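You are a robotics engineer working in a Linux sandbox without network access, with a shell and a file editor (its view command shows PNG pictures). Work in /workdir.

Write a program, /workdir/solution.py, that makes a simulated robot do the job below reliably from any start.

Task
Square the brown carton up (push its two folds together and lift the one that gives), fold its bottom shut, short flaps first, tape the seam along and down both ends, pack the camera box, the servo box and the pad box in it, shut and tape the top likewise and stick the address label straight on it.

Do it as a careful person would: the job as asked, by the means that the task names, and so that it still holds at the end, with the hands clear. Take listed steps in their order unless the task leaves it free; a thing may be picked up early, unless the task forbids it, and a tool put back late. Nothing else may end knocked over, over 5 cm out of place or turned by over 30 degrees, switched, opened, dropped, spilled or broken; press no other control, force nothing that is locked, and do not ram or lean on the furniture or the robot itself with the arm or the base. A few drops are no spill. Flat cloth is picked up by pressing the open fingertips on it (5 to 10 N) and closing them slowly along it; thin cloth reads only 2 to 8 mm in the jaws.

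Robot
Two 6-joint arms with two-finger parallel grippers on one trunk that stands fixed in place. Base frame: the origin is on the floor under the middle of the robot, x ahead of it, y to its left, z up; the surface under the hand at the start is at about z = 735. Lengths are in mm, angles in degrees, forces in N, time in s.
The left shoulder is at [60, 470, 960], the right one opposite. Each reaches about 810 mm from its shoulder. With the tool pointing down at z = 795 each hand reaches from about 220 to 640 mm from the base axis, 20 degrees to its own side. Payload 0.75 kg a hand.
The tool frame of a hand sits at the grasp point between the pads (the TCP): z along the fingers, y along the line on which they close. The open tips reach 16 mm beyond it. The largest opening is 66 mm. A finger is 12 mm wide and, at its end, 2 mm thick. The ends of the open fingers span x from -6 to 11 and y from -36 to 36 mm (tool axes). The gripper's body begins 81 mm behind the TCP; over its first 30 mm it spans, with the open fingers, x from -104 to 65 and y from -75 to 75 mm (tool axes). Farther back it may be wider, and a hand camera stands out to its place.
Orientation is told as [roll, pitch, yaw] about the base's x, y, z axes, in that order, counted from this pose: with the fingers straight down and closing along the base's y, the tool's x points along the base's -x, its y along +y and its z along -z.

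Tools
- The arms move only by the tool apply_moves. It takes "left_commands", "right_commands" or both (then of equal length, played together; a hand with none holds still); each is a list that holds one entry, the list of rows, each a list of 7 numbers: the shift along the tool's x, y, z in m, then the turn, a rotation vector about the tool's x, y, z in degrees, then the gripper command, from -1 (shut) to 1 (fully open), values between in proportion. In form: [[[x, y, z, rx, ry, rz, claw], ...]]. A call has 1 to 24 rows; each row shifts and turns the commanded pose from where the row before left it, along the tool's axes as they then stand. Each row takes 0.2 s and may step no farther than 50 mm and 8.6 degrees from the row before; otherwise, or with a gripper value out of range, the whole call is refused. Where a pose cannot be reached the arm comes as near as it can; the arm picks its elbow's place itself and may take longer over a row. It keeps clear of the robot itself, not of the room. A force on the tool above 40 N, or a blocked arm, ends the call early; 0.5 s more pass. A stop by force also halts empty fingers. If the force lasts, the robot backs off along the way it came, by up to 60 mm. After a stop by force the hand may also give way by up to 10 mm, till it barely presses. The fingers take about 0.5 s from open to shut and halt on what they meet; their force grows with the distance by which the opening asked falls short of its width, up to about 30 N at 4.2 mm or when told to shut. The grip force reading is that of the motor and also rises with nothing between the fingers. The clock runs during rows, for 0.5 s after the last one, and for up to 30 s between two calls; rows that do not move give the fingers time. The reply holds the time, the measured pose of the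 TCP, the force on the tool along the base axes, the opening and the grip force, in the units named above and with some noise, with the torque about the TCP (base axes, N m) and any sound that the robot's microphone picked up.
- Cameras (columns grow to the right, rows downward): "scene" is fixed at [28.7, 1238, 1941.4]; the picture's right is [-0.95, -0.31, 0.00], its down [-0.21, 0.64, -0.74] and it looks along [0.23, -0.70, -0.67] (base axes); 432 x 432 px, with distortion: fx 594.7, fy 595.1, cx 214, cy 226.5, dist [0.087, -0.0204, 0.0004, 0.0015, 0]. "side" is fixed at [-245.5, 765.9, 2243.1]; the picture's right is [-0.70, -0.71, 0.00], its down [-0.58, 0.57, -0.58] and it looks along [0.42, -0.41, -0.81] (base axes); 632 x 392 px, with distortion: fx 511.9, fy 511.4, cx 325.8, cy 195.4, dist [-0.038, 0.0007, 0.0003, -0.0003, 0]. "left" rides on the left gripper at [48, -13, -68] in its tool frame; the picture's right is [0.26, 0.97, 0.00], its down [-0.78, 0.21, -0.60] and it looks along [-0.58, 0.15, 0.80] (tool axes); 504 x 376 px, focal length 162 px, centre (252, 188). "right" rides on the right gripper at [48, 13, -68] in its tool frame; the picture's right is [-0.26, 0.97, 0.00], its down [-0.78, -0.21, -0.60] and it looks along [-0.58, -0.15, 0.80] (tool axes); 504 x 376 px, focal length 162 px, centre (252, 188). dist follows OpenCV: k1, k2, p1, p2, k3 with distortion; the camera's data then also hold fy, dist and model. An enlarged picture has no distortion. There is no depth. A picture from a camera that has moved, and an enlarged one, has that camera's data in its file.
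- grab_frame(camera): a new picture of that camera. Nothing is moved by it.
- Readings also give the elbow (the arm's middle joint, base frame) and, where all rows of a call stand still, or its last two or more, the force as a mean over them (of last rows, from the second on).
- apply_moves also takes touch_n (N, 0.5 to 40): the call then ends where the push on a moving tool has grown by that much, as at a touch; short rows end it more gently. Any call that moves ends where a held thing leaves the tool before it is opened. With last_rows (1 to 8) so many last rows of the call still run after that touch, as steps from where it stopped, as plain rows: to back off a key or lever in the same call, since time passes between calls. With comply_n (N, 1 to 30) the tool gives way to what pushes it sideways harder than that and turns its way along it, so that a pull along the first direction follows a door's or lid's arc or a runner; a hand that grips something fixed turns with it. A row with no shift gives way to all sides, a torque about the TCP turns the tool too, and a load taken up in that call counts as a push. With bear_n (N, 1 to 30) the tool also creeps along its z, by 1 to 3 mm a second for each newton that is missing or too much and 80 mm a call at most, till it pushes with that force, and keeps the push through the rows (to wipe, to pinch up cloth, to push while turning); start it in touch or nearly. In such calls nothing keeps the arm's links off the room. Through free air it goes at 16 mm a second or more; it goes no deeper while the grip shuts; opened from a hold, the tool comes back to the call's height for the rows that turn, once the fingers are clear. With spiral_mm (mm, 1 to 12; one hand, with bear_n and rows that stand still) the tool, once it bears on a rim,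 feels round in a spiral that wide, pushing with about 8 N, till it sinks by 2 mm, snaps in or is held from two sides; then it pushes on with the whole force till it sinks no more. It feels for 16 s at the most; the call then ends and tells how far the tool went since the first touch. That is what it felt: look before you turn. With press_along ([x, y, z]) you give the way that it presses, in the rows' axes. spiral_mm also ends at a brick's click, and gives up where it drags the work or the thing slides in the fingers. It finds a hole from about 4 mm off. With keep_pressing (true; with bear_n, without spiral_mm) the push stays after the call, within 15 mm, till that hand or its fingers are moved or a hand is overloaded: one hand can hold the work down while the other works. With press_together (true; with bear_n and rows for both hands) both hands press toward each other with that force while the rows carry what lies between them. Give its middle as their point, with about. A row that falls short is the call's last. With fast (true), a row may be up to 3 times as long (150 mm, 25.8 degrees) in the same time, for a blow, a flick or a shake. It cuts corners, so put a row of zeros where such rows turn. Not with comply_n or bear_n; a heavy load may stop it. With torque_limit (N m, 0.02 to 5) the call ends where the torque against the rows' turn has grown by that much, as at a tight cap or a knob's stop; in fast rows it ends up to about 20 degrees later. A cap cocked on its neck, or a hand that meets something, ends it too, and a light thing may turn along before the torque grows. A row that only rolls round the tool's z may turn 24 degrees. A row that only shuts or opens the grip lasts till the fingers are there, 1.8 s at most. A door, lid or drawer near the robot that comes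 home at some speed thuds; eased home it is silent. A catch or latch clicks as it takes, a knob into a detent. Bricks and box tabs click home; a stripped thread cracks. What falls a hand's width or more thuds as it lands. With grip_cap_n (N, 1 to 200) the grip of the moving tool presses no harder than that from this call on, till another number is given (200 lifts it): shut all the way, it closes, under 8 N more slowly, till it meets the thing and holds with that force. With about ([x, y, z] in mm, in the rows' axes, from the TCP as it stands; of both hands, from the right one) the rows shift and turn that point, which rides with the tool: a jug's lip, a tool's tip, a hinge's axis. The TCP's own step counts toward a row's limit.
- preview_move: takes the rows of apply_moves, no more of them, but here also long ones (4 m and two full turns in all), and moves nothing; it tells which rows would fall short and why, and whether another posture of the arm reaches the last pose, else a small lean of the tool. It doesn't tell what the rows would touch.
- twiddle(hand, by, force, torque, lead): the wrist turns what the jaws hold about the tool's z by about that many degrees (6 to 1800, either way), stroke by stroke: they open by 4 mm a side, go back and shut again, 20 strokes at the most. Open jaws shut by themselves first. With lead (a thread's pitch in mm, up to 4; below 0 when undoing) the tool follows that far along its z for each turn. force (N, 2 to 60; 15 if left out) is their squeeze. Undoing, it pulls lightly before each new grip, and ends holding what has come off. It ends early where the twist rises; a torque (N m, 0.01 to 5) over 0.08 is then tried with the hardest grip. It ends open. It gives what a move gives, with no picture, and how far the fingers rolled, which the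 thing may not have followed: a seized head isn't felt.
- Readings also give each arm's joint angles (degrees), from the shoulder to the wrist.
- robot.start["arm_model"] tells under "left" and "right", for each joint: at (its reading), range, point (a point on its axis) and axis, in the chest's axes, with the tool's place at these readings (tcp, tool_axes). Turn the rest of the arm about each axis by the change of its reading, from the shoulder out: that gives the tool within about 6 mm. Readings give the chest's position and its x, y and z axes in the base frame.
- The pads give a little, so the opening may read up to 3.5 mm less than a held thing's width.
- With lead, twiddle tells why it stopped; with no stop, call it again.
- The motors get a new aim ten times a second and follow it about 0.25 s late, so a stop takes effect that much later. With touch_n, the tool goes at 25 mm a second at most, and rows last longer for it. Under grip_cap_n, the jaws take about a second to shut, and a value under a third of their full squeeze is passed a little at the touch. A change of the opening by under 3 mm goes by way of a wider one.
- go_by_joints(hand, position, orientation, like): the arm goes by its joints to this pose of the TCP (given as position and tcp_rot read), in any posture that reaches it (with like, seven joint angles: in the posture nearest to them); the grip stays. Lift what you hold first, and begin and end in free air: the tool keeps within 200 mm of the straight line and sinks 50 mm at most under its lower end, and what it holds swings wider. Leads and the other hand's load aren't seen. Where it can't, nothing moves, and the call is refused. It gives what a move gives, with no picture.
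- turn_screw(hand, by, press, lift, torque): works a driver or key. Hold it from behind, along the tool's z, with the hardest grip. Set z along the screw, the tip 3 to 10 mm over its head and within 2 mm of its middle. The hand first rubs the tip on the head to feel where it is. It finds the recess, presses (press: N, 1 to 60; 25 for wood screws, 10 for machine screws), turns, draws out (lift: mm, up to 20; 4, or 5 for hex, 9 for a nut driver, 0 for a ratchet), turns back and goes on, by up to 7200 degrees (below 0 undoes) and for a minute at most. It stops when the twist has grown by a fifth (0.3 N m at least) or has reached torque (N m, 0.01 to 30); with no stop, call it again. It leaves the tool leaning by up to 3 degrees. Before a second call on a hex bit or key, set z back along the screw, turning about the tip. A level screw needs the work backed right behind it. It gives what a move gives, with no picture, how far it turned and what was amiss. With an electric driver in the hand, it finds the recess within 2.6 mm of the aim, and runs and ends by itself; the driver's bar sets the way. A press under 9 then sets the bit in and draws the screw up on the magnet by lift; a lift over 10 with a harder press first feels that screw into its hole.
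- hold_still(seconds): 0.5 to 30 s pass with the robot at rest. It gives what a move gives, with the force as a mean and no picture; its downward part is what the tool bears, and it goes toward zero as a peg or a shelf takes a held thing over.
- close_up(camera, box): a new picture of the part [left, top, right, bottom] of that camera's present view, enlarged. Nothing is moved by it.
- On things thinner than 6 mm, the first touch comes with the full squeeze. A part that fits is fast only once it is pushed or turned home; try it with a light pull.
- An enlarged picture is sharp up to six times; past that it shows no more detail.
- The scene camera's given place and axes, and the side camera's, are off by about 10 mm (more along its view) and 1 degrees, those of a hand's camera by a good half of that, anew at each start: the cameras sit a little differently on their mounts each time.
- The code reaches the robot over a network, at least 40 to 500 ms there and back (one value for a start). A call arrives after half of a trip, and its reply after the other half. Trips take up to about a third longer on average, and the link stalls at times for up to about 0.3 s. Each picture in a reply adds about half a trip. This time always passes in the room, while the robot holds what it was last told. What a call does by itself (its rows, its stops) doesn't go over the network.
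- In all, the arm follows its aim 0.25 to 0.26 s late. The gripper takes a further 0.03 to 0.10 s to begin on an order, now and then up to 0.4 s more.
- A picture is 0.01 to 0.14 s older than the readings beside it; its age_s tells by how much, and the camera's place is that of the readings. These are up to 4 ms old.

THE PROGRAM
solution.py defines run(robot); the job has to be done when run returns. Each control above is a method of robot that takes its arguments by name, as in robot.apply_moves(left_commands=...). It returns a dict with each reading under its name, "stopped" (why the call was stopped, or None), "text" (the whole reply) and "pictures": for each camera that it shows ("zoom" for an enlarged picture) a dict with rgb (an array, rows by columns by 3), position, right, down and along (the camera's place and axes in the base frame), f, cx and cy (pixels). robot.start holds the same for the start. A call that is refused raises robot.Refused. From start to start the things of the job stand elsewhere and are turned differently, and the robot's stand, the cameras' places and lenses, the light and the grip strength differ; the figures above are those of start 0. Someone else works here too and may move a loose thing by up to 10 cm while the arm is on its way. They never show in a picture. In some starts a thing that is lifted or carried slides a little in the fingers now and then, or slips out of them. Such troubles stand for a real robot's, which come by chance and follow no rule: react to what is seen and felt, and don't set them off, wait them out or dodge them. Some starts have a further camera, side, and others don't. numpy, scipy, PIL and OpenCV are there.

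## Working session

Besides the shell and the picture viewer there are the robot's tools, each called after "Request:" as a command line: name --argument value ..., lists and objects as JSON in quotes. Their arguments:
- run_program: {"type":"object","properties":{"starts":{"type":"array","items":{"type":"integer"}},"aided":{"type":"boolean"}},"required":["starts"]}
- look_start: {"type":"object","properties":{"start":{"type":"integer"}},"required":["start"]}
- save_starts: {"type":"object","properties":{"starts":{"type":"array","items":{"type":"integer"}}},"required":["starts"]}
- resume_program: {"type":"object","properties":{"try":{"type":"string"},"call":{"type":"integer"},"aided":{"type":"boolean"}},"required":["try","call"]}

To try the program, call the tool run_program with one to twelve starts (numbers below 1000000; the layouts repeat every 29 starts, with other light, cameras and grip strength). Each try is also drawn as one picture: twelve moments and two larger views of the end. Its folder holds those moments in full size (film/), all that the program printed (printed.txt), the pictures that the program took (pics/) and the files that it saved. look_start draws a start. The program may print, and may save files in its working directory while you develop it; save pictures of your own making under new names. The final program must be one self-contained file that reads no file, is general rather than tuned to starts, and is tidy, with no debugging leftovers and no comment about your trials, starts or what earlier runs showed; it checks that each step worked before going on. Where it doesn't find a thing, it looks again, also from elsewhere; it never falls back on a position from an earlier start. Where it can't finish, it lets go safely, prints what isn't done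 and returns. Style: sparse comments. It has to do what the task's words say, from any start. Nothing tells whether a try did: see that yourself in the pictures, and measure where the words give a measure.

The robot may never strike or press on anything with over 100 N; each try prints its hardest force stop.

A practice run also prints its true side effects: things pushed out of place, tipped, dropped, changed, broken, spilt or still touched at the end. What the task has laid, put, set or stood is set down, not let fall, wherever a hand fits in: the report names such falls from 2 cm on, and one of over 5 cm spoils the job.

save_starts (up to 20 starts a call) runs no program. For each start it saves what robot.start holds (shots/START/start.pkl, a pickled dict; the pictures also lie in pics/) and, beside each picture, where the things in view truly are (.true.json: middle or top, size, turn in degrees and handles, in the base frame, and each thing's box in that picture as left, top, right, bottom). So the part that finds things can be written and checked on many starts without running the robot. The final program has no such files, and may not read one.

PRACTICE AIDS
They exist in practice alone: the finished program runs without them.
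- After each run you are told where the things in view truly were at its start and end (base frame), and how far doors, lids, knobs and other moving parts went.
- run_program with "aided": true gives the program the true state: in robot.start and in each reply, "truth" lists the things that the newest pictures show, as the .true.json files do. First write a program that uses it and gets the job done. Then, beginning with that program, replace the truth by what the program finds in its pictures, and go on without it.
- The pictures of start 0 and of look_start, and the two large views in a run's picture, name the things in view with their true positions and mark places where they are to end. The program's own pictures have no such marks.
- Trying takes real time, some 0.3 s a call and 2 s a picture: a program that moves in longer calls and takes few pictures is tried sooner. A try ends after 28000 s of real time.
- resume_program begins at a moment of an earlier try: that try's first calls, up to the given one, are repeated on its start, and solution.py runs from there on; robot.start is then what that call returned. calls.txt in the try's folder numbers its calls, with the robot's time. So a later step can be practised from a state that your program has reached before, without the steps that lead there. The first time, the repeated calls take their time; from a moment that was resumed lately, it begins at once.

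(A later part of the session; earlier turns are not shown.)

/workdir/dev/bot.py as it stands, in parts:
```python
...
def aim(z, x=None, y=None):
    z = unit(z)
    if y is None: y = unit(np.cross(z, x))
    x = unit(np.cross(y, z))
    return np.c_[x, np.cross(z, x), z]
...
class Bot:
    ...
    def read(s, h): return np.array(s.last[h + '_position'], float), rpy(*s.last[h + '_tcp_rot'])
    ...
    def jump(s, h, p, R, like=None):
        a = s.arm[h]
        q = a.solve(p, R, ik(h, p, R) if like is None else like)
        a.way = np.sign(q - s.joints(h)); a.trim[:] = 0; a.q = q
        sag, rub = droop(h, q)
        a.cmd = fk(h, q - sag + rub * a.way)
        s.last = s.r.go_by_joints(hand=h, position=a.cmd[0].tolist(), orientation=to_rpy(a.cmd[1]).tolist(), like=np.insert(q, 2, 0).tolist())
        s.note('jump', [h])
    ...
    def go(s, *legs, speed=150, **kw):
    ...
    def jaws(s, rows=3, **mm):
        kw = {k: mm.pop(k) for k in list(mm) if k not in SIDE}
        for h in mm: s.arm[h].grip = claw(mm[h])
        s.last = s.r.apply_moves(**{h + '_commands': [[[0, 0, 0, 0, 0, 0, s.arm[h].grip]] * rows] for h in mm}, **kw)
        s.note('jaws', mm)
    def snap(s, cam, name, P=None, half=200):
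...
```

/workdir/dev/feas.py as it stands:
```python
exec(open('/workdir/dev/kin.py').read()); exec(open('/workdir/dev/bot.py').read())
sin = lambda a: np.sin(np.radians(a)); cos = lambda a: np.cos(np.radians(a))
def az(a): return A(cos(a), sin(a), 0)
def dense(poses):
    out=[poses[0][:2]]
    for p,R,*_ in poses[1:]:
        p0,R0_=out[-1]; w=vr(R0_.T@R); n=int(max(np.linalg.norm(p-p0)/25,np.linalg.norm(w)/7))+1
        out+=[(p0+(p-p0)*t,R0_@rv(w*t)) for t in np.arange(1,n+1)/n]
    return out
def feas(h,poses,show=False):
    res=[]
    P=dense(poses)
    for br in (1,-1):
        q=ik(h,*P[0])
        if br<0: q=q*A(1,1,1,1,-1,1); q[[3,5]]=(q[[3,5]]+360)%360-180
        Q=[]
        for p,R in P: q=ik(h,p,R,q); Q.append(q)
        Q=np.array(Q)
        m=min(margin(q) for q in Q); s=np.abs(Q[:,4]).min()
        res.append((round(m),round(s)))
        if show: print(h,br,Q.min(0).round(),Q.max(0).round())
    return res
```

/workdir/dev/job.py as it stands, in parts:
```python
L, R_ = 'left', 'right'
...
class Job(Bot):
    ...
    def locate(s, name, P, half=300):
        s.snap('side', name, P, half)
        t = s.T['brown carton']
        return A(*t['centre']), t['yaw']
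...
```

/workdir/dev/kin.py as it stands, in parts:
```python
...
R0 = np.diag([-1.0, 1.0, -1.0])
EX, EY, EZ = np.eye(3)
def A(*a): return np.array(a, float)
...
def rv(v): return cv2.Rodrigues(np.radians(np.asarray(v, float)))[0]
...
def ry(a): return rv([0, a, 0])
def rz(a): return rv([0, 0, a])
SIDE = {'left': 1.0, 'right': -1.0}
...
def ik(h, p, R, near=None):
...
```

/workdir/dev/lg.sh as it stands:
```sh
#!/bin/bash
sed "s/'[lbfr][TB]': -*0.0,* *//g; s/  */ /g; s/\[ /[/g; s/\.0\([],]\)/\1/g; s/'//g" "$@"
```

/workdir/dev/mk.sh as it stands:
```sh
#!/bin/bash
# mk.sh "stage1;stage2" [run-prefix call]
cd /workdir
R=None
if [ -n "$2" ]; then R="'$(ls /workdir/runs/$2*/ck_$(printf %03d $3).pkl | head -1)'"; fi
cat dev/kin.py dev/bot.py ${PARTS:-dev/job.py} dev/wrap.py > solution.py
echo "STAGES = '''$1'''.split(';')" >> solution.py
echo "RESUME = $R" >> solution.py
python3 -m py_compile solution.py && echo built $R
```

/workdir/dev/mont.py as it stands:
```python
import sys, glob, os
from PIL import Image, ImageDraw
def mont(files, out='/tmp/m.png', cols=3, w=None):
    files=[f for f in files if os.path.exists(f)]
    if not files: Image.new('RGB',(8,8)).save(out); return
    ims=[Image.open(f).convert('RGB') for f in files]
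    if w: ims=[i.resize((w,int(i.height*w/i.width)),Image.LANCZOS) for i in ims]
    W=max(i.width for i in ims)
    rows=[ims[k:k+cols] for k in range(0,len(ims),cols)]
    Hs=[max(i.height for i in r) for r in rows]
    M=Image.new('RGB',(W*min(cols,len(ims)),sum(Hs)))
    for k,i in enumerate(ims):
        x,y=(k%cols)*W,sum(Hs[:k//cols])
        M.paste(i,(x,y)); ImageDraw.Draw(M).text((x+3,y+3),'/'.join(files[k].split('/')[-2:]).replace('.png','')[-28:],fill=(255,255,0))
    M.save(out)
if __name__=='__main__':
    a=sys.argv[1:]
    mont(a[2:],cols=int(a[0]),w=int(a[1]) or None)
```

```bash
cd /workdir; d=$(ls -d runs/* | tail -1); dev/lg.sh $d/log.txt | tail -n +12; python3 dev/mont.py 3 520 $d/sq1.png $d/t[1-4].png
```

```text
21 move r [359.3 73.8 843.5] err [0.1 -0.2 0.4] [0.1 0.2 -0.1] F [-4.6 -6.6 1.7] op 0.0 
 truth sq0 ([362, 108, 737], -94, 0) {rw: 133.4, bw: 46.6, fB: 0.1, fT: 0.1, lw: 133.4, }
36 move r [348.6 -65.2 924. ] err [-0.4 -1.3 -0.3] [-0. -0.1 -0. ] F [3.4 4.6 -0.8] op 0.0 
37 move r [347.6 -78.4 942.5] err [0.7 -1.4 -0.8] [-0.1 0.1 -0.1] F [3.1 3.9 -1.8] op 0.0 
 truth sq1 ([363, 116, 737], -94, 0) {rw: 89.1, lw: 89.1, bw: 90.9, }
===== done square call 13
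===== tumble call 13
 truth t0 ([363, 116, 737], -94, 0) {rw: 89.1, lw: 89.1, bw: 90.9, }
40 jump l [373. 289.3 863.7] err [-0.4 0.2 -0.2] [0.1 0.2 -0.1] F [0.5 0.4 2.3] op 0.1 
43 jump r [348.3 -63. 863.7] err [-0.2 -0.4 -1.1] [0.2 0.1 -0.2] F [1.5 0.5 0.2] op 0.0 
45 move r [351.3 -21.1 813.7] err [-0.9 -1.5 0.4] [0.3 0.1 0.1] F [-2.2 -3.3 1.9] op 66.0 
45 move l [370.1 247.4 813.7] err [2.1 1.8 0.3] [-0.1 -0.1 -0.1] F [-2.7 2. 2.2] op 65.7 
46 move r [352.3 -6.1 813.7] err [5. -9.3 1.2] [-0.2 0.3 -0.7] F [-9.9 -31. 15.3] op 65.4 
46 move l [369. 232.4 813.7] err [9.9 15. -1. ] [0.2 -0.1 2.2] F [-5.6 30.3 15.6] op 65.4 
 truth t1 ([370, 112, 737], -95, 0) {rw: 90.5, lw: 90.5, bw: 89.5, fB: 0.1, fT: 0.1}
52 move r [405.3 -89.5 907.1] err [4.2 -10.3 -2.4] [-0.1 -0.9 0.1] F [-6.1 -14. 1.7] op 65.9 
52 move l [422. 149. 907.1] err [6.1 13.9 -2.8] [0.4 -0.6 0.6] F [-4.8 14.3 -0.2] op 66.0 
 truth t2 ([342, 35, 905], -96, 90) {lw: 91.7, rw: 91.7, bw: 88.3, fB: 0.1}
54 move r [405.3 -89.5 863.1] err [5.6 -10.2 0.6] [0. -0.8 0. ] F [-7.2 -15.8 4.4] op 65.9 
54 move l [422. 149. 863.1] err [8.2 13.6 -1.8] [-0.1 -0.8 0.6] F [-3.3 14.4 1.9] op 66.0 
 truth t3 ([344, 36, 863], -97, 90) {lw: 91.5, rw: 91.4, bw: 88.6, bT: 0.7, fB: 0.1}
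56 move r [403.8 -111.5 863.1] err [-0.5 -0.6 2.7] [0.3 -0.1 0.4] F [4.6 2.9 -3.2] op 65.9 
56 move l [423.6 170.9 863.1] err [-0.9 1.1 1.8] [-0.2 0.1 -0.4] F [4.9 -2.1 -2.4] op 66.1 
57 move r [396.3 -196.1 944.7] err [-1.8 0.3 -0.4] [0.3 -0.1 -0. ] F [4.5 -0.2 -1.3] op 65.9 
57 move l [427.9 255.8 944.7] err [-0. -0.2 0. ] [-0.2 0. -0.2] F [5.6 -0.2 -1.1] op 66.1 
 truth t4 ([341, 34, 861], -96, 90) {lw: 90.9, rw: 90.9, fB: 0.1, bw: 89.1}
===== done tumble call 26
```

View /tmp/m.png

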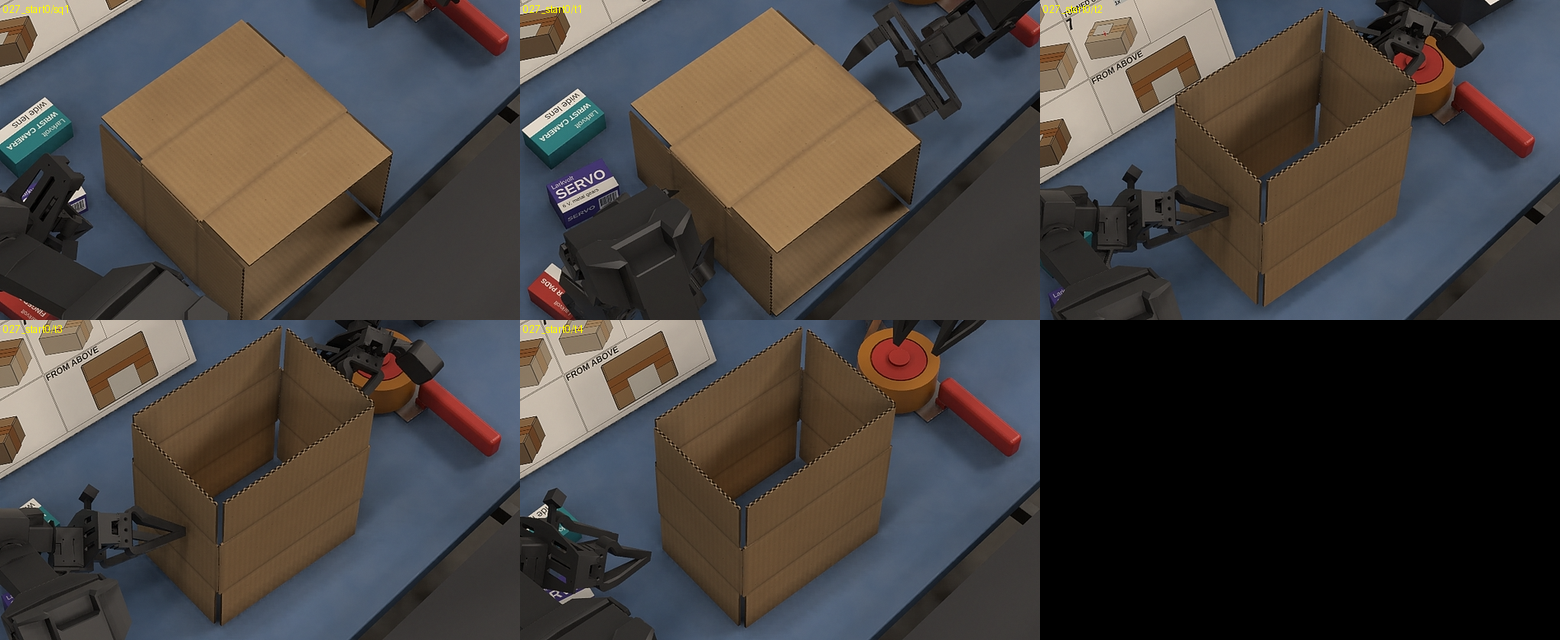

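```bash
cd /workdir; cat > /tmp/t.py <<'EOF'
exec(open('/workdir/dev/feas.py').read())
def clamp(h,C,a,half,roll,tilt):
    i=a*SIDE[h]; R=rv(a*roll)@aim(i*cos(tilt)-EZ*sin(tilt),x=EZ)
    return C-i*half-R@A(0,0,16),R
C=A(420,20,862)
print('axis azimuth (left->right); rows roll; left/right margins')
for half in (113,78):
  print('half',half)
  for roll in (-75,-60,-30,0,30,60,75):
    print('%4d'%roll,' '.join('%d:%3d/%3d'%(a,*[min(feas(h,[clamp(h,C,az(a),half,roll,35)])[0]) for h in SIDE]) for a in ((-90,-75,-60,-45,-30,-20) if half>100 else (-180,-165,-150,-135,-120,-105,-90))))
EOF
python3 /tmp/t.py
```

```text
axis azimuth (left->right); rows roll; left/right margins
half 113
 -75 -90: 16/ 14 -75: 27/-11 -60: 34/-14 -45: 38/-14 -30: 10/-22 -20:  3/-28
 -60 -90: 22/ 20 -75: 32/  1 -60: 40/-12 -45: 41/-12 -30:  5/-17 -20: 10/-23
 -30 -90: 34/ 31 -75: 43/ 18 -60: 43/ -8 -45: 25/ -8 -30: 14/ -8 -20: 35/-10
   0 -90: 44/ 41 -75: 36/ 31 -60: 25/ 16 -45: 21/ -6 -30: 34/ -7 -20: 43/ -7
  30 -90: 39/ 35 -75: 22/ 38 -60: 18/ 27 -45: 41/ 11 -30: 45/ -8 -20: 39/ -8
  60 -90: 27/ 21 -75: -1/ 36 -60: 36/ 28 -45: 41/ 15 -30: 34/-12 -20: 27/-12
  75 -90: 19/ 13 -75:  4/ 32 -60: 38/ 25 -45: 35/ 14 -30: 28/-13 -20: 22/-15
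half 78
 -75 -180:-38/ 31 -165:-31/ 13 -150:-22/  8 -135:-14/ 34 -120:-14/ 30 -105: -4/ 22 -90: 14/ 11
 -60 -180:-32/ 34 -165:-25/ 22 -150:-17/  4 -135:-12/ 38 -120:-12/ 35 -105:  5/ 28 -90: 20/ 17
 -30 -180:-19/ 35 -165:-12/ 34 -150: -8/ 20 -135: -8/ 24 -120:  0/ 36 -105: 20/ 38 -90: 32/ 29
   0 -180: -7/ 28 -165: -7/ 38 -150: -7/ 31 -135: -2/ 19 -120: 21/ 17 -105: 33/ 29 -90: 42/ 39
  30 -180: -8/ 14 -165: -8/ 27 -150: -8/ 37 -135: 18/ 38 -120: 30/ 28 -105: 39/ 11 -90: 36/ 32
  60 -180:-12/-12 -165:-12/ 15 -150:  5/ 26 -135: 20/ 34 -120: 30/ 39 -105: 37/ 10 -90: 21/ 16
  75 -180:-14/-15 -165:-15/  9 -150:  4/ 21 -135: 18/ 29 -120: 27/ 34 -105: 33/ 13 -90: 14/  8
```

```bash
cd /workdir; cat > /tmp/t.py <<'EOF'
exec(open('/workdir/dev/feas.py').read())
def gun(P,lean,e,tau):
    d=-e; n=np.cross(d,EZ); Rt=ry(-tau)@R0; g=A(-35,-15.5,0)
    x=-EZ*cos(lean)-d*sin(lean); Rw=np.c_[x,np.cross(-n,x),-n]
    return P+Rw@(g-A(142,-49,0)),Rw@Rt
def path(C,e,top,tau,l1=58):
    T=A(*C,top)
    return [gun(T+140*e+30*EZ,0,e,tau),gun(T+140*e-45*EZ,0,e,tau),gun(T+125*e-45*EZ,0,e,tau),gun(T+125*e+12*EZ,0,e,tau),gun(T+12*EZ,20,e,tau),gun(T-125*e+12*EZ,l1,e,tau),gun(T-125*e-50*EZ,l1,e,tau),gun(T-125*e-50*EZ,20,e,tau)]
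for tau in (0,10,20,30,40):
  print('tau',tau)
  for C in ((420,20),(420,-40),(460,0),(460,-60)):
    print(C,' '.join('%d:%s'%(a,'/'.join('%3d'%max(min(m,s) for m,s in feas('right',path(C,az(a),top,tau))) for top in (838,915))) for a in (-90,-75,-60,-45,-30,-15,0,15,30)))
EOF
python3 /tmp/t.py
```

```text
tau 0
(420, 20) -90:-13/ -7 -75:-13/ -7 -60:-13/ -6 -45:-67/-76 -30:-40/-48 -15:-12/-14 0: -8/ -1 15: -8/ -1 30: -8/ -2
(420, -40) -90:-13/ -7 -75:-13/ -6 -60: -1/  0 -45:-59/-67 -30:-36/-42 -15:-10/-11 0:  9/ 12 15: -8/ -1 30: -8/ -2
(460, 0) -90:-13/ -7 -75:-13/ -6 -60: -8/  0 -45:-61/-69 -30:-33/-39 -15: -4/ -3 0: -8/ -1 15: -8/ -2 30: -8/ -2
(460, -60) -90:-13/ -7 -75:-13/ -6 -60:-75/-82 -45:-53/-60 -30:-28/-33 -15:  0/  0 0: -8/ -1 15: -8/ -1 30: -8/ -2
tau 10
(420, 20) -90:-11/ -5 -75:-11/ -5 -60:-12/ -5 -45:-85/-93 -30:-61/-71 -15:-32/-40 0: -5/  3 15: -5/  1 30: -5/  1
(420, -40) -90:-11/ -5 -75:-11/ -5 -60:  0/  3 -45:-77/-85 -30:-55/-65 -15:-28/-35 0:  5/  6 15: -5/  2 30: -5/  1
(460, 0) -90:-11/ -5 -75:-11/ -5 -60:-12/ -5 -45:-80/-89 -30:-54/-64 -15:-22/-28 0: -5/  2 15: -5/  1 30: -5/  0
(460, -60) -90:-11/ -5 -75:-12/ -5 -60:-91/-97 -45:-72/-80 -30:-47/-57 -15:-18/-22 0: -5/  2 15: -5/  1 30: -5/  1
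tau 20
(420, 20) -90:-10/ -4 -75:-10/ -4 -60:-10/ -3 -45:-101/-75 -30:-81/-89 -15:-54/-67 0:-18/-25 15: -2/  4 30: -3/  3
(420, -40) -90:-10/ -4 -75:-10/ -4 -60:-10/ -3 -45:-93/-87 -30:-74/-104 -15:-49/-62 0:-14/-20 15: -2/  5 30: -2/  4
(460, 0) -90:-10/ -4 -75:-10/ -4 -60:-10/ -3 -45:-97/-76 -30:-75/-94 -15:-45/-58 0: -6/ -6 15: -2/  4 30: -3/  3
(460, -60) -90:-10/ -4 -75:-10/ -3 -60:-104/-71 -45:-88/-88 -30:-68/  1 -15:-39/-52 0: -2/  0 15: -2/  4 30: -3/  3
tau 30
(420, 20) -90: -9/ -3 -75: -9/ -3 -60: -9/ -2 -45:-71/-55 -30:-80/-57 -15:-122/-72 0:-44/-86 15:  0/  7 30:  0/  6
(420, -40) -90: -9/ -3 -75: -9/ -2 -60: -8/ -2 -45:-83/-64 -30:-96/-67 -15:-71/-81 0:-40/-59 15:  1/  7 30:  0/  6
(460, 0) -90: -9/ -3 -75: -9/ -3 -60: -9/ -2 -45:-71/-53 -30:-82/-58 -15:  2/-77 0:-31/-48 15:  0/  6 30:  0/  5
(460, -60) -90: -9/ -3 -75: -9/ -2 -60:-14/-61 -45:-83/-62 -30:-101/-68 -15:-63/-115 0:-25/-40 15:  0/  7 30:  0/  6
tau 40
(420, 20) -90: -8/ -3 -75: -7/ -2 -60: -7/ -1 -45:-53/-41 -30:-56/-42 -15:-70/-54 0:-103/-71 15:-25/-92 30:  2/  8
(420, -40) -90: -7/ -2 -75: -7/ -2 -60: -7/ -1 -45:-62/-48 -30:-66/-51 -15:-80/-62 0:-78/-76 15:-18/-44 30:  2/  8
(460, 0) -90: -8/ -3 -75: -7/ -2 -60: -7/ -1 -45:-51/-38 -30:-57/-43 -15:-74/-57 0:  1/-77 15: -5/ -4 30:  2/  7
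(460, -60) -90: -7/ -2 -75: -7/ -1 -60:-60/-48 -45:-60/-46 -30:-68/-52 -15:-85/-65 0:-54/-113 15:  3/  9 30:  2/  8
```

```bash
cd /workdir; cat > /tmp/g.py <<'EOF'
exec(open('/workdir/dev/feas.py').read())
def gun(P,lean,e,tau,flip,gx=-35):
    d=-e; n=np.cross(d,EZ); Rt=ry(-tau)@R0@rz(180*flip); g=A(gx,-15.5,0)
    x=-EZ*cos(lean)-d*sin(lean); Rw=np.c_[x,np.cross(-n,x),-n]
    return P+Rw@(g-A(142,-49,0)),Rw@Rt
def path(C,e,top,tau,flip,l1=58):
    T=A(*C,top); G=lambda P,l: gun(P,l,e,tau,flip)
    return [G(T+140*e+30*EZ,0),G(T+140*e-45*EZ,0),G(T+125*e-45*EZ,0),G(T+125*e+12*EZ,0),G(T+12*EZ,20),G(T-125*e+12*EZ,l1),G(T-125*e-50*EZ,l1),G(T-125*e-50*EZ,20)]
EOF
cat > /tmp/t.py <<'EOF'
exec(open('/tmp/g.py').read())
for a in (-30,0):
  for p,R in path((420,-20),az(a),838,20,0): print(a,p,ik('right',p,R))
for tau in (0,15,30):
  print('tau',tau)
  for C in ((420,20),(420,-40),(420,-100),(460,-60)):
    print(C,' '.join('%d:%s'%(a,'/'.join('%3d'%max(min(m,s) for m,s in feas('right',path(C,az(a),top,tau,1))) for top in (838,915))) for a in (-90,-75,-60,-45,-30,-15,0,15,30)))
EOF
python3 /tmp/t.py
```

```text
-30 [ 570.3 -106.7 1045. ] [25.7 24.3 84.3 81.7 32.3 86.6]
-30 [ 570.3 -106.7  970. ] [ 25.7  30.3  89.9 100.1  32.5  65. ]
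-30 [557.3 -99.2 970. ] [ 27.3  28.9  92.3 103.   31.4  62.5]
-30 [ 557.3  -99.2 1027. ] [27.3 24.  88.4 88.4 30.5 79.5]
-30 [ 394.8   -5.5 1027.8] [  54.9   12.4  107.2 -170.2   11.   -30.1]
-30 [197.1 108.7 972.2] [  90.9   30.7   96.  -108.7   50.5 -110.2]
-30 [197.1 108.7 910.2] [  90.9   38.3   96.7 -114.7   53.6 -100.4]
-30 [286.6  57.  965.8] [  73.4   20.4  109.  -133.5   27.2  -57.5]
0 [ 593.5  -20.  1045. ] [ 26.2  64.3  11.2  62.7  71.6 113.7]
0 [593.5 -20.  970. ] [26.2 63.1 27.8 68.3 65.2 98.7]
0 [578.5 -20.  970. ] [26.8 56.6 40.5 71.1 62.4 92.4]
0 [ 578.5  -20.  1027. ] [ 26.8  55.7  31.4  66.6  66.1 102.8]
0 [ 390.9  -20.  1027.8] [ 40.4  15.8 102.1  93.8  39.9  47.4]
0 [162.6 -20.  972.2] [  80.3    6.   138.3 -169.4   44.3  -65.8]
0 [162.6 -20.  910.2] [  80.3   18.9  139.1 -171.3   57.8  -62.9]
0 [265.9 -20.  965.8] [ 55.1   9.9 125.9 130.5  35.5  12.8]
tau 0
(420, 20) -90:-13/ -7 -75:-13/ -7 -60:-13/ -6 -45: 14/ 22 -30: 26/ 26 -15: 19/ 26 0: -8/ -1 15: -8/ -1 30: -8/ -2
(420, -40) -90:-13/ -7 -75:-13/ -6 -60:  9/ 17 -45: 23/ 29 -30: 33/ 31 -15: 24/ 31 0:  9/ 12 15: -8/ -1 30: -8/ -2
(420, -100) -90:-13/ -6 -75:  4/ 12 -60: 20/ 29 -45: 30/ 31 -30: 37/ 35 -15: 27/ 35 0: 14/ 21 15: -8/ -1 30: -8/ -1
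(460, -60) -90:-13/ -7 -75:-13/ -6 -60: 12/ 20 -45: 25/ 28 -30: 30/ 32 -15: 18/ 25 0: -8/ -1 15: -8/ -1 30: -8/ -2
tau 15
(420, 20) -90:-10/ -5 -75:-11/ -5 -60:-11/ -4 -45:  9/  2 -30: 15/  3 -15: 23/ 11 0: -3/  4 15: -4/  3 30: -4/  2
(420, -40) -90:-10/ -5 -75:-11/ -4 -60: -1/  2 -45: 19/  5 -30: 20/  6 -15: 28/ 16 0: 11/  8 15: -3/  3 30: -4/  2
(420, -100) -90:-11/ -4 -75:-11/ -4 -60: 16/  7 -45: 21/  6 -30: 24/ 10 -15: 32/ 19 0: 18/ 19 15: -3/  4 30: -4/  3
(460, -60) -90:-11/ -5 -75:-11/ -4 -60:  5/  3 -45: 18/  4 -30: 21/  8 -15: 22/ 19 0: -3/  4 15: -4/  3 30: -4/  2
tau 30
(420, 20) -90: -9/ -3 -75: -9/ -3 -60: -9/ -2 -45: -8/ -1 -30:  9/ 22 -15:  1/  9 0:  1/  1 15:  0/  7 30:  0/  6
(420, -40) -90: -9/ -3 -75: -9/ -2 -60: -8/ -2 -45:  6/ 18 -30:  4/ 18 -15:  5/  5 0:  3/  5 15:  1/  7 30:  0/  6
(420, -100) -90: -9/ -3 -75: -8/ -2 -60:  3/  8 -45:  4/ 18 -30:  1/ 15 -15:  9/  3 0: 18/  6 15:  1/  8 30:  1/  2
(460, -60) -90: -9/ -3 -75: -9/ -2 -60: -8/ -1 -45:  7/ 21 -30:  4/ 16 -15:  7/  3 0:  1/  8 15:  0/  7 30:  0/  4
```

```bash
cd /workdir; cat >> dev/job.py <<'EOF'
    def flaptest(s):
        C = A(417.5, 27.5, 908); e = az(-96); w = np.cross(EZ, e)
        def tip(h, th, r):
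            i = e * SIDE[h]; R = aim(i * sin(25) - EZ * cos(25), x=EZ)
            P = C - 111.5 * i + r * (i * sin(th) + EZ * cos(th)) + 2 * (EZ * sin(th) - i * cos(th))
            return P - R @ A(0, 0, 16), R, 0
        both = lambda a, b, r=45: {L: tip(L, a, r), R_: tip(R_, b, r)}
        s.go(both(-50, -50, 70))
        s.go(*[both(t * 88, t * 120) for t in np.linspace(0, 1, 8)], speed=80)
        s.locate('f0', C)
        s.go(both(60, 80), both(0, 30, 70), speed=100); s.locate('f1', C)
        s.go(both(50, 60), both(70, 90), both(88, 120), speed=80); s.last = s.r.hold_still(seconds=5); s.locate('f2', C)
        s.go(both(60, 80), both(0, 30, 70), speed=100); s.locate('f3', C)
        s.go(both(50, 60), both(70, 90), both(88, 120), speed=80); s.last = s.r.hold_still(seconds=20); s.locate('f4', C)
        s.go(both(60, 80), both(0, 30, 70), speed=100); s.locate('f5', C)
        s.last = s.r.hold_still(seconds=20); s.locate('f6', C)
EOF
dev/mk.sh "flaptest" 027 26
```

```text
built '/workdir/runs/027_start0/ck_026.pkl'
```

Request:
resume_program --try "027_start0" --call 26 --aided true

```text
start 0: the program ran to its end; ended at 123 s after 17 calls; force stops 0; side effects: none; picture: runs/028_start0/film.png
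truly, at the start (base frame, mm): brown carton middle [361.0, 96.0, 737.0], turned -94.0 degrees; camera box middle [613.0, 236.0, 752.0], turned 89.0 degrees; brown carton inside top [317.0, 99.0, 813.0], turned -94.0 degrees; servo box middle [523.0, 282.0, 755.0], turned -104.0 degrees; pad box middle [439.0, 391.0, 751.0], turned 6.0 degrees; address label middle [498.0, -450.0, 810.0], turned -100.0 degrees; ball of twine middle [435.0, 520.0, 770.0], turned -90.0 degrees; brown carton back bottom flap middle [261.0, -47.0, 746.0], turned to 0.0 degrees (shut 90.0, open 0.0); brown carton back wall middle [350.0, -54.0, 746.0], turned to 178.0 degrees (shut 90.0, open 0.0); brown carton left wall middle [364.0, 131.0, 743.0], turned to 2.0 degrees (shut 90.0, open 0.0); brown carton left top flap middle [449.0, 124.0, 743.0], turned to 0.0 degrees (shut 90.0, open 0.0); brown carton back top flap middle [438.0, -61.0, 746.0], turned to 0.0 degrees (shut 90.0, open 0.0); brown carton front bottom flap middle [273.0, 103.0, 737.0], turned to 0.0 degrees (shut 90.0, open 0.0); brown carton left bottom flap middle [279.0, 137.0, 743.0], turned to 0.0 degrees (shut 90.0, open 0.0); brown carton front top flap middle [450.0, 89.0, 737.0], turned to 0.0 degrees (shut 90.0, open 0.0); red tape gun middle [433.0, -275.0, 764.0], turned -5.0 degrees
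truly, at the end (base frame, mm): brown carton middle [341.0, 31.0, 861.0], turned -97.0 degrees; camera box middle [613.0, 236.0, 752.0], turned 89.0 degrees; brown carton inside top [417.0, 22.0, 906.0], turned -97.0 degrees; servo box middle [523.0, 282.0, 755.0], turned -104.0 degrees; pad box middle [439.0, 391.0, 751.0], turned 6.0 degrees; address label middle [498.0, -450.0, 810.0], turned -100.0 degrees; brown carton right bottom flap middle [409.0, -57.0, 921.0], turned to 69.8 degrees (shut 90.0, open 0.0); brown carton left bottom flap middle [425.0, 101.0, 932.0], turned to 51.6 degrees (shut 90.0, open 0.0); brown carton back bottom flap middle [493.0, 7.0, 950.0], turned to -0.6 degrees (shut 90.0, open 0.0); brown carton front bottom flap middle [340.0, 31.0, 950.0], turned to -1.3 degrees (shut 90.0, open 0.0); brown carton right wall middle [404.0, -92.0, 861.0], turned to 87.6 degrees (shut 90.0, open 0.0); brown carton left wall middle [430.0, 130.0, 861.0], turned to 87.6 degrees (shut 90.0, open 0.0); brown carton back wall middle [493.0, 7.0, 861.0], turned to 92.4 degrees (shut 90.0, open 0.0); brown carton right top flap middle [404.0, -92.0, 777.0], turned to -0.0 degrees (shut 90.0, open 0.0); brown carton left top flap middle [430.0, 130.0, 777.0], turned to -0.0 degrees (shut 90.0, open 0.0); brown carton back top flap middle [493.0, 7.0, 773.0], turned to -0.5 degrees (shut 90.0, open 0.0)
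truly, parts that move: brown carton back bottom flap turns from 90 (shut) to 0 (open) degrees: 0 at the start, -0.6 to 0 on the way, -0.6 at the end; brown carton back wall turns from 90 (shut) to 0 (open) degrees: 178 at the start, 45.4 to 178 on the way, 92.4 at the end; brown carton left wall turns from 90 (shut) to 0 (open) degrees: 2 at the start, 2 to 134.6 on the way, 87.6 at the end; brown carton left top flap turns from 90 (shut) to 0 (open) degrees: 0 at the start, 0 to 0 on the way, -0 at the end; brown carton back top flap turns from 90 (shut) to 0 (open) degrees: 0 at the start, -0.5 to 0.9 on the way, -0.5 at the end; brown carton front bottom flap turns from 90 (shut) to 0 (open) degrees: 0 at the start, -1.3 to 0.1 on the way, -1.3 at the end; brown carton left bottom flap turns from 90 (shut) to 0 (open) degrees: 0 at the start, 0 to 88 on the way, 51.6 at the end; brown carton front top flap turns from 90 (shut) to 0 (open) degrees: 0 at the start, 0 to 1.8 on the way, 1.8 at the end
```

```bash
cd /workdir; d=$(ls -d runs/* | tail -1); echo $d; dev/lg.sh $d/log.txt; python3 dev/mont.py 3 420 $d/f[045].png
```

```text
runs/028_start0
===== flaptest call 26
59 move r [399.4 -144.7 966. ] err [0.3 -0.3 -1.2] [0.3 0.2 -0.1] F [-0.2 0.3 -1.8] op 0.1 
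59 move l [435.6 199.7 966. ] err [0.6 0.8 0.3] [-0.3 -0.2 -0.1] F [0.8 0.3 -1.9] op 0.1 
62 move r [409.3 -50.4 901.7] err [4.2 0.1 7. ] [0.7 -0.8 -0. ] F [1.6 2.9 6.5] op 0.1 
62 move l [425.2 100.5 926.1] err [4.9 2.1 4.1] [-0.5 -0.5 0.4] F [1.8 0.1 6.2] op 0.1 
 truth f0 ([342, 32, 861], -96, 90) {rB: 110.3, lB: 83.3, rw: 87.9, lw: 87.9, bB: -0.6, fB: 0.1, bw: 92.1, bT: 0.9}
64 move r [408.6 -57. 984.1] err [1.6 -0.3 -1.2] [0.1 0. 0. ] F [-0.8 -1.1 -3.3] op 0.1 
64 move l [430.1 147.1 992.5] err [1.3 1.8 -0.2] [0.1 0.1 -0.4] F [0. -1.4 -2.2] op 0.1 
 truth f1 ([340, 33, 861], -96, 90) {rB: 57.5, lB: 42.4, bB: -0.6, fB: 0.1, rw: 87.8, lw: 87.8, bw: 92.2, bT: -0.2}
67 move r [409.3 -50.4 901.7] err [0.8 2.5 5.5] [0.7 -0.4 0.2] F [1.9 2.5 5.2] op 0.1 
67 move l [425.2 100.5 926.1] err [2.1 -0.6 6.4] [-0.8 -0.5 -0.1] F [1.4 -1. 6.3] op 0.1 
 truth f2 ([341, 32, 861], -97, 90) {rB: 113.3, lB: 81.6, rw: 87.7, lw: 87.7, fB: -0.6, bB: -0.6, bw: 92.3, bT: -0.3}
75 move r [408.6 -57. 984.1] err [-0.2 -2. 2. ] [0.1 0. 0. ] F [-0.1 -0.7 -2.3] op 0.1 
75 move l [430.1 147.1 992.5] err [0.5 1.7 0.1] [0.4 -0.1 -0.3] F [0.8 0. -2.8] op 0.1 
 truth f3 ([341, 32, 861], -96, 90) {rB: 66.6, lB: 46, bB: -0.6, fB: -0.6, rw: 87.6, lw: 87.6, bw: 92.4, bT: -0.2}
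78 move r [409.3 -50.4 901.7] err [0.7 2.2 4.2] [0.3 -0.3 0.3] F [0.5 1.7 4.8] op 0.1 
78 move l [425.2 100.5 926.1] err [2.1 -0.7 4.2] [-0.7 -0.3 -0.2] F [1.4 -0.7 6. ] op 0.1 
 truth f4 ([341, 31, 861], -97, 90) {rB: 116.6, lB: 88, lw: 87.7, bw: 92.3, fB: -1.3, bB: -0.6, bT: -0.5, fT: 1.7}
102 move r [408.6 -57. 984.1] err [0.3 -0.9 -1.6] [-0.3 -0.3 -0.1] F [-1.3 -0.4 -3.3] op 0.1 
102 move l [430.1 147.1 992.5] err [-1.8 3. -0.8] [0.2 0.3 -0.1] F [0.4 -0.3 -2.1] op 0.1 
 truth f5 ([341, 31, 861], -97, 90) {rB: 69.8, lB: 51.6, bB: -0.6, fB: -1.3, lw: 87.6, bw: 92.4, bT: -0.5, fT: 1.8}
 truth f6 ([341, 31, 861], -97, 90) {rB: 69.8, lB: 51.6, bB: -0.6, fB: -1.3, lw: 87.6, bw: 92.4, bT: -0.5, fT: 1.8}
===== done flaptest call 43
```

View /tmp/m.png

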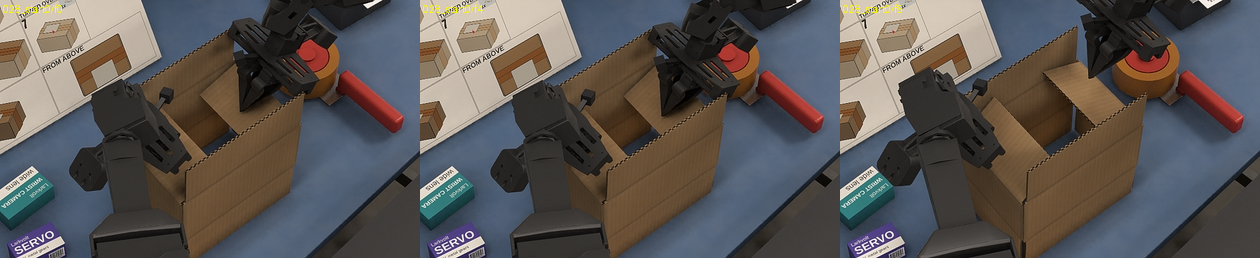

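```bash
cd /workdir; cat >> dev/job.py <<'EOF'
    def frame(s, name):
        c, yaw = s.locate(name, getattr(s, 'C', A(420, 20, 0)) * A(1, 1, 0) + 880 * EZ, 260)
        s.e = az(yaw); s.w = np.cross(EZ, s.e); s.yaw = yaw
        th = s.T['left wall']['now']
        s.C = A(c[0], c[1], 0) + 76.75 * (s.w * sin(th) + s.e * cos(th))
    def turn(s, to=(425, -10), yaw=-32):
        s.frame('y0')
        def pinch(C, a, up=0, g=40):
            e = az(a); w = np.cross(EZ, e)
            return C + 76.75 * w - 50 * e + (955 + up) * EZ, aim(e * sin(25) - EZ * cos(25), y=w), g
        s.go({R_: (A(400, -200, 1050), None)})
        s.jump(L, *pinch(s.C, s.yaw, 80)[:2]); s.go({L: pinch(s.C, s.yaw, 60)}, {L: pinch(s.C, s.yaw)})
        s.jaws(left=0); s.snap('side', 'y1', s.C + 880 * EZ, 260)
        D = A(*to, 0)
        s.go(*[{L: pinch(s.C + t * (D - s.C), s.yaw + t * (yaw - s.yaw), 2, 0)} for t in np.linspace(0, 1, 8)], speed=80)
        s.jaws(left=40); s.go({L: pinch(D, yaw, 70)})
        s.frame('y2')
    def longs(s, top=911.5):
        s.frame('l0')
        C, e, w = s.C + top * EZ, s.e, s.w
        def tip(h, th, r=55):
            i = -w * SIDE[h]; R = aim(i * sin(45) - EZ * cos(45), x=EZ)
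            P = C - 76.75 * i + r * (i * sin(th) + EZ * cos(th)) + 2 * (EZ * sin(th) - i * cos(th))
            return P - R @ A(0, 0, 16), R, 0
        both = lambda a, r=55: {h: tip(h, a, r) for h in SIDE}
        for h in SIDE: s.jump(h, tip(h, -40, 90)[0] + 60 * EZ, tip(h, 0)[1])
        s.go(both(-30, 65))
        for k, t in enumerate((20, 45, 70, 92)):
            s.go(both(t - 12), both(t), speed=60); s.frame('l1%d' % k)
        s.last = s.r.hold_still(seconds=5)
        s.go(both(60), both(0, 80), speed=100); s.frame('l2')
EOF
dev/mk.sh "turn;longs" 028 43
```

```text
built '/workdir/runs/028_start0/ck_043.pkl'
```

Request:
resume_program --try "028_start0" --call 43 --aided true

```text
start 0: the program ran to its end; ended at 125 s after 2 calls; force stops 0; side effects: none; picture: runs/029_start0/film.png
truly, at the start (base frame, mm): brown carton middle [361.0, 96.0, 737.0], turned -94.0 degrees; camera box middle [613.0, 236.0, 752.0], turned 89.0 degrees; brown carton inside top [317.0, 99.0, 813.0], turned -94.0 degrees; servo box middle [523.0, 282.0, 755.0], turned -104.0 degrees; pad box middle [439.0, 391.0, 751.0], turned 6.0 degrees; address label middle [498.0, -450.0, 810.0], turned -100.0 degrees; ball of twine middle [435.0, 520.0, 770.0], turned -90.0 degrees; brown carton back bottom flap middle [261.0, -47.0, 746.0], turned to 0.0 degrees (shut 90.0, open 0.0); brown carton back wall middle [350.0, -54.0, 746.0], turned to 178.0 degrees (shut 90.0, open 0.0); brown carton left wall middle [364.0, 131.0, 743.0], turned to 2.0 degrees (shut 90.0, open 0.0); brown carton left top flap middle [449.0, 124.0, 743.0], turned to 0.0 degrees (shut 90.0, open 0.0); brown carton back top flap middle [438.0, -61.0, 746.0], turned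 to 0.0 degrees (shut 90.0, open 0.0); brown carton front bottom flap middle [273.0, 103.0, 737.0], turned to 0.0 degrees (shut 90.0, open 0.0); brown carton left bottom flap middle [279.0, 137.0, 743.0], turned to 0.0 degrees (shut 90.0, open 0.0); brown carton front top flap middle [450.0, 89.0, 737.0], turned to 0.0 degrees (shut 90.0, open 0.0); red tape gun middle [433.0, -275.0, 764.0], turned -5.0 degrees
truly, at the end (base frame, mm): brown carton middle [341.0, 30.0, 861.0], turned -97.0 degrees; camera box middle [613.0, 236.0, 752.0], turned 89.0 degrees; brown carton inside top [417.0, 21.0, 906.0], turned -97.0 degrees; servo box middle [523.0, 282.0, 755.0], turned -104.0 degrees; pad box middle [439.0, 391.0, 751.0], turned 6.0 degrees; address label middle [498.0, -450.0, 810.0], turned -100.0 degrees; brown carton left bottom flap middle [425.0, 100.0, 932.0], turned to 50.9 degrees (shut 90.0, open 0.0); brown carton left wall middle [430.0, 129.0, 861.0], turned to 87.4 degrees (shut 90.0, open 0.0); brown carton front bottom flap middle [340.0, 31.0, 950.0], turned to -0.9 degrees (shut 90.0, open 0.0); brown carton back bottom flap middle [493.0, 6.0, 950.0], turned to -0.7 degrees (shut 90.0, open 0.0); brown carton right bottom flap middle [409.0, -58.0, 921.0], turned to 69.8 degrees (shut 90.0, open 0.0); brown carton back wall middle [492.0, 6.0, 861.0], turned to 92.6 degrees (shut 90.0, open 0.0); brown carton right wall middle [403.0, -93.0, 861.0], turned to 87.4 degrees (shut 90.0, open 0.0); brown carton left top flap middle [430.0, 129.0, 777.0], turned to -0.0 degrees (shut 90.0, open 0.0); brown carton front top flap middle [342.0, 30.0, 773.0], turned to 2.0 degrees (shut 90.0, open 0.0); brown carton back top flap middle [493.0,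 6.0, 773.0], turned to -0.6 degrees (shut 90.0, open 0.0)
truly, parts that move: brown carton back bottom flap turns from 90 (shut) to 0 (open) degrees: 0 at the start, -0.7 to 0 on the way, -0.7 at the end; brown carton back wall turns from 90 (shut) to 0 (open) degrees: 178 at the start, 88.4 to 178 on the way, 92.6 at the end; brown carton left wall turns from 90 (shut) to 0 (open) degrees: 2 at the start, 2 to 91.6 on the way, 87.4 at the end; brown carton left top flap turns from 90 (shut) to 0 (open) degrees: 0 at the start, 0 to 0 on the way, -0 at the end; brown carton back top flap turns from 90 (shut) to 0 (open) degrees: 0 at the start, -0.6 to 0.9 on the way, -0.6 at the end; brown carton front bottom flap turns from 90 (shut) to 0 (open) degrees: 0 at the start, -0.9 to 0.1 on the way, -0.9 at the end; brown carton left bottom flap turns from 90 (shut) to 0 (open) degrees: 0 at the start, 0 to 86.9 on the way, 50.9 at the end; brown carton front top flap turns from 90 (shut) to 0 (open) degrees: 0 at the start, 0 to 2 on the way, 2 at the end
```

```bash
cd /workdir; d=$(ls -d runs/* | tail -1); echo $d; dev/lg.sh $d/log.txt; python3 dev/mont.py 4 420 $d/y[12].png $d/l1*.png $d/l2.png
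```

```text
runs/029_start0
===== turn call 43
 truth y0 ([341, 30, 861], -97, 90) {rB: 69.8, lB: 50.9, bB: -0.7, fB: -0.9, rw: 87.4, lw: 87.4, bw: 92.6, bT: -0.6}
125 move r [400. -200. 1050.] err [-0.9 0.8 -2.1] [0. -0.3 0. ] F [5.1 3.1 1. ] op 0.1 
Traceback (most recent call last):
 File "solution.py", line 314, in run
 try: eval(job. + name + ( if ( in name else ()))
 ~~~~^^^^^^^^^^^^^^^^^^^^^^^^^^^^^^^^^^^^^^^^^^^^^^^
 File "<string>", line 1, in <module>
 File "solution.py", line 269, in turn
 s.jump(L, *pinch(s.C, s.yaw, 80)[:2]); s.go({L: pinch(s.C, s.yaw, 60)}, {L: pinch(s.C, s.yaw)})
 ~~~~~~^^^^^^^^^^^^^^^^^^^^^^^^^^^^^^^
 File "solution.py", line 111, in jump
 q = a.solve(p, R, ik(h, p, R) if like is None else like)
 File "solution.py", line 86, in solve
 raise Stop(f{s.h} hand cannot reach {p} {to_rpy(R)} {q})
<run_path>.Stop: left hand cannot reach [498.9 57.5 1035. ] [0. -25. -97.] [35.3 53.5 11.6 25.1 99.9 -53.8]
```

View /tmp/m.png

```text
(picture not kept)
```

```bash
cd /workdir; sed -i 's/return C + 76.75 \* w - 50 \* e + (955 + up) \* EZ, aim(e \* sin(25) - EZ \* cos(25), y=w), g/return C + 76.75 * w - 60 * e + (968 + up) * EZ, aim(e * sin(50) - EZ * cos(50), y=w), g/; s/s.jump(L, \*pinch(s.C, s.yaw, 80)\[:2\]); s.go({L: pinch(s.C, s.yaw, 60)}/s.go({L: (A(430, 200, 1060), None)}); s.jump(L, *pinch(s.C, s.yaw, 80)[:2]); s.go({L: pinch(s.C, s.yaw, 60)}/' dev/job.py
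cat > /tmp/t.py <<'EOF'
exec(open('/workdir/dev/feas.py').read())
def pinch(C, a, up=0, g=40):
    e = az(a); w = np.cross(EZ, e)
    return C + 76.75 * w - 60 * e + (968 + up) * EZ, aim(e * sin(50) - EZ * cos(50), y=w), g
C=A(417,21,0);D=A(425,-10,0)
print(feas('left',[pinch(C,-97,80)]+[pinch(C+t*(D-C),-97+65*t) for t in np.linspace(0,1,5)]+[pinch(D,-32,70)],True))
e=az(-32); w=np.cross(EZ,e); C=D+911*EZ
def tip(h, th, r=55):
    i = -w * SIDE[h]; R = aim(i * sin(45) - EZ * cos(45), x=EZ)
    P = C - 76.75 * i + r * (i * sin(th) + EZ * cos(th)) + 2 * (EZ * sin(th) - i * cos(th))
    return P - R @ A(0, 0, 16), R, 0
for h in SIDE: print(feas(h,[(tip(h, -40, 90)[0] + 60 * EZ, tip(h, 0)[1])]+[tip(h,t) for t in (-30,0,45,92)],True))
EOF
python3 /tmp/t.py; dev/mk.sh "turn;longs" 028 43
```

```text
left 1 [ 28.   6.  54. -53.  11. -86.] [ 53.  37. 109.  55.  75.  65.]
left -1 [  28.    6.   54. -233.  -75.   94.] [  53.   37.  109. -125.  -11.  245.]
[(33, 11), (-70, 11)]
left 1 [24. 48. 11. 45. 81. 87.] [ 36.  58.  48.  49. 111. 101.]
left -1 [  24.   48.   11. -135. -111.  -93.] [  36.   58.   48. -131.  -81.  -79.]
[(9, 81), (-6, 81)]
right 1 [ 45.  -9. 102.  17.  15. 146.] [ 49.  20. 117.  27.  32. 157.]
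right -1 [  45.   -9.  102. -163.  -32.  -34.] [  49.   20.  117. -153.  -15.  -23.]
[(18, 15), (12, 15)]
built '/workdir/runs/028_start0/ck_043.pkl'
```

Request:
resume_program --try "028_start0" --call 43 --aided true

```text
start 0: the program ran to its end; ended at 141 s after 12 calls; force stops 0; side effects: none; picture: runs/030_start0/film.png
truly, at the start (base frame, mm): brown carton middle [361.0, 96.0, 737.0], turned -94.0 degrees; camera box middle [613.0, 236.0, 752.0], turned 89.0 degrees; brown carton inside top [317.0, 99.0, 813.0], turned -94.0 degrees; servo box middle [523.0, 282.0, 755.0], turned -104.0 degrees; pad box middle [439.0, 391.0, 751.0], turned 6.0 degrees; address label middle [498.0, -450.0, 810.0], turned -100.0 degrees; ball of twine middle [435.0, 520.0, 770.0], turned -90.0 degrees; brown carton back bottom flap middle [261.0, -47.0, 746.0], turned to 0.0 degrees (shut 90.0, open 0.0); brown carton back wall middle [350.0, -54.0, 746.0], turned to 178.0 degrees (shut 90.0, open 0.0); brown carton left wall middle [364.0, 131.0, 743.0], turned to 2.0 degrees (shut 90.0, open 0.0); brown carton left top flap middle [449.0, 124.0, 743.0], turned to 0.0 degrees (shut 90.0, open 0.0); brown carton back top flap middle [438.0, -61.0, 746.0], turned to 0.0 degrees (shut 90.0, open 0.0); brown carton front bottom flap middle [273.0, 103.0, 737.0], turned to 0.0 degrees (shut 90.0, open 0.0); brown carton left bottom flap middle [279.0, 137.0, 743.0], turned to 0.0 degrees (shut 90.0, open 0.0); brown carton front top flap middle [450.0, 89.0, 737.0], turned to 0.0 degrees (shut 90.0, open 0.0); red tape gun middle [433.0, -275.0, 764.0], turned -5.0 degrees
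truly, at the end (base frame, mm): brown carton middle [379.0, -69.0, 861.0], turned -32.0 degrees; camera box middle [613.0, 236.0, 752.0], turned 89.0 degrees; brown carton inside top [419.0, -3.0, 906.0], turned -32.0 degrees; servo box middle [523.0, 282.0, 755.0], turned -104.0 degrees; pad box middle [439.0, 391.0, 751.0], turned 6.0 degrees; address label middle [498.0, -450.0, 810.0], turned -100.0 degrees; brown carton back bottom flap middle [466.0, 58.0, 950.0], turned to -1.1 degrees (shut 90.0, open 0.0); brown carton left bottom flap middle [352.0, 37.0, 932.0], turned to 50.8 degrees (shut 90.0, open 0.0); brown carton front bottom flap middle [378.0, -69.0, 950.0], turned to -0.9 degrees (shut 90.0, open 0.0); brown carton back wall middle [466.0, 58.0, 861.0], turned to 93.1 degrees (shut 90.0, open 0.0); brown carton right bottom flap middle [488.0, -44.0, 922.0], turned to 69.6 degrees (shut 90.0, open 0.0); brown carton left wall middle [327.0, 53.0, 861.0], turned to 86.9 degrees (shut 90.0, open 0.0); brown carton right wall middle [518.0, -64.0, 861.0], turned to 86.9 degrees (shut 90.0, open 0.0); brown carton back top flap middle [466.0, 58.0, 773.0], turned to -0.1 degrees (shut 90.0, open 0.0); brown carton left top flap middle [327.0, 53.0, 777.0], turned to -0.0 degrees (shut 90.0, open 0.0); red tape gun middle [433.0, -275.0, 764.0], turned -5.0 degrees
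truly, parts that move: brown carton back bottom flap turns from 90 (shut) to 0 (open) degrees: 0 at the start, -1.2 to 0.5 on the way, -1.1 at the end; brown carton back wall turns from 90 (shut) to 0 (open) degrees: 178 at the start, 91.7 to 178 on the way, 93.1 at the end; brown carton left wall turns from 90 (shut) to 0 (open) degrees: 2 at the start, 2 to 88.3 on the way, 86.9 at the end; brown carton left top flap turns from 90 (shut) to 0 (open) degrees: 0 at the start, 0 to 0 on the way, -0 at the end; brown carton back top flap turns from 90 (shut) to 0 (open) degrees: 0 at the start, -0.6 to 0 on the way, -0.1 at the end; brown carton front bottom flap turns from 90 (shut) to 0 (open) degrees: 0 at the start, -0.9 to 0 on the way, -0.9 at the end; brown carton left bottom flap turns from 90 (shut) to 0 (open) degrees: 0 at the start, 0 to 53.2 on the way, 50.8 at the end; brown carton front top flap turns from 90 (shut) to 0 (open) degrees: 0 at the start, 0 to 2 on the way, 1.2 at the end
```

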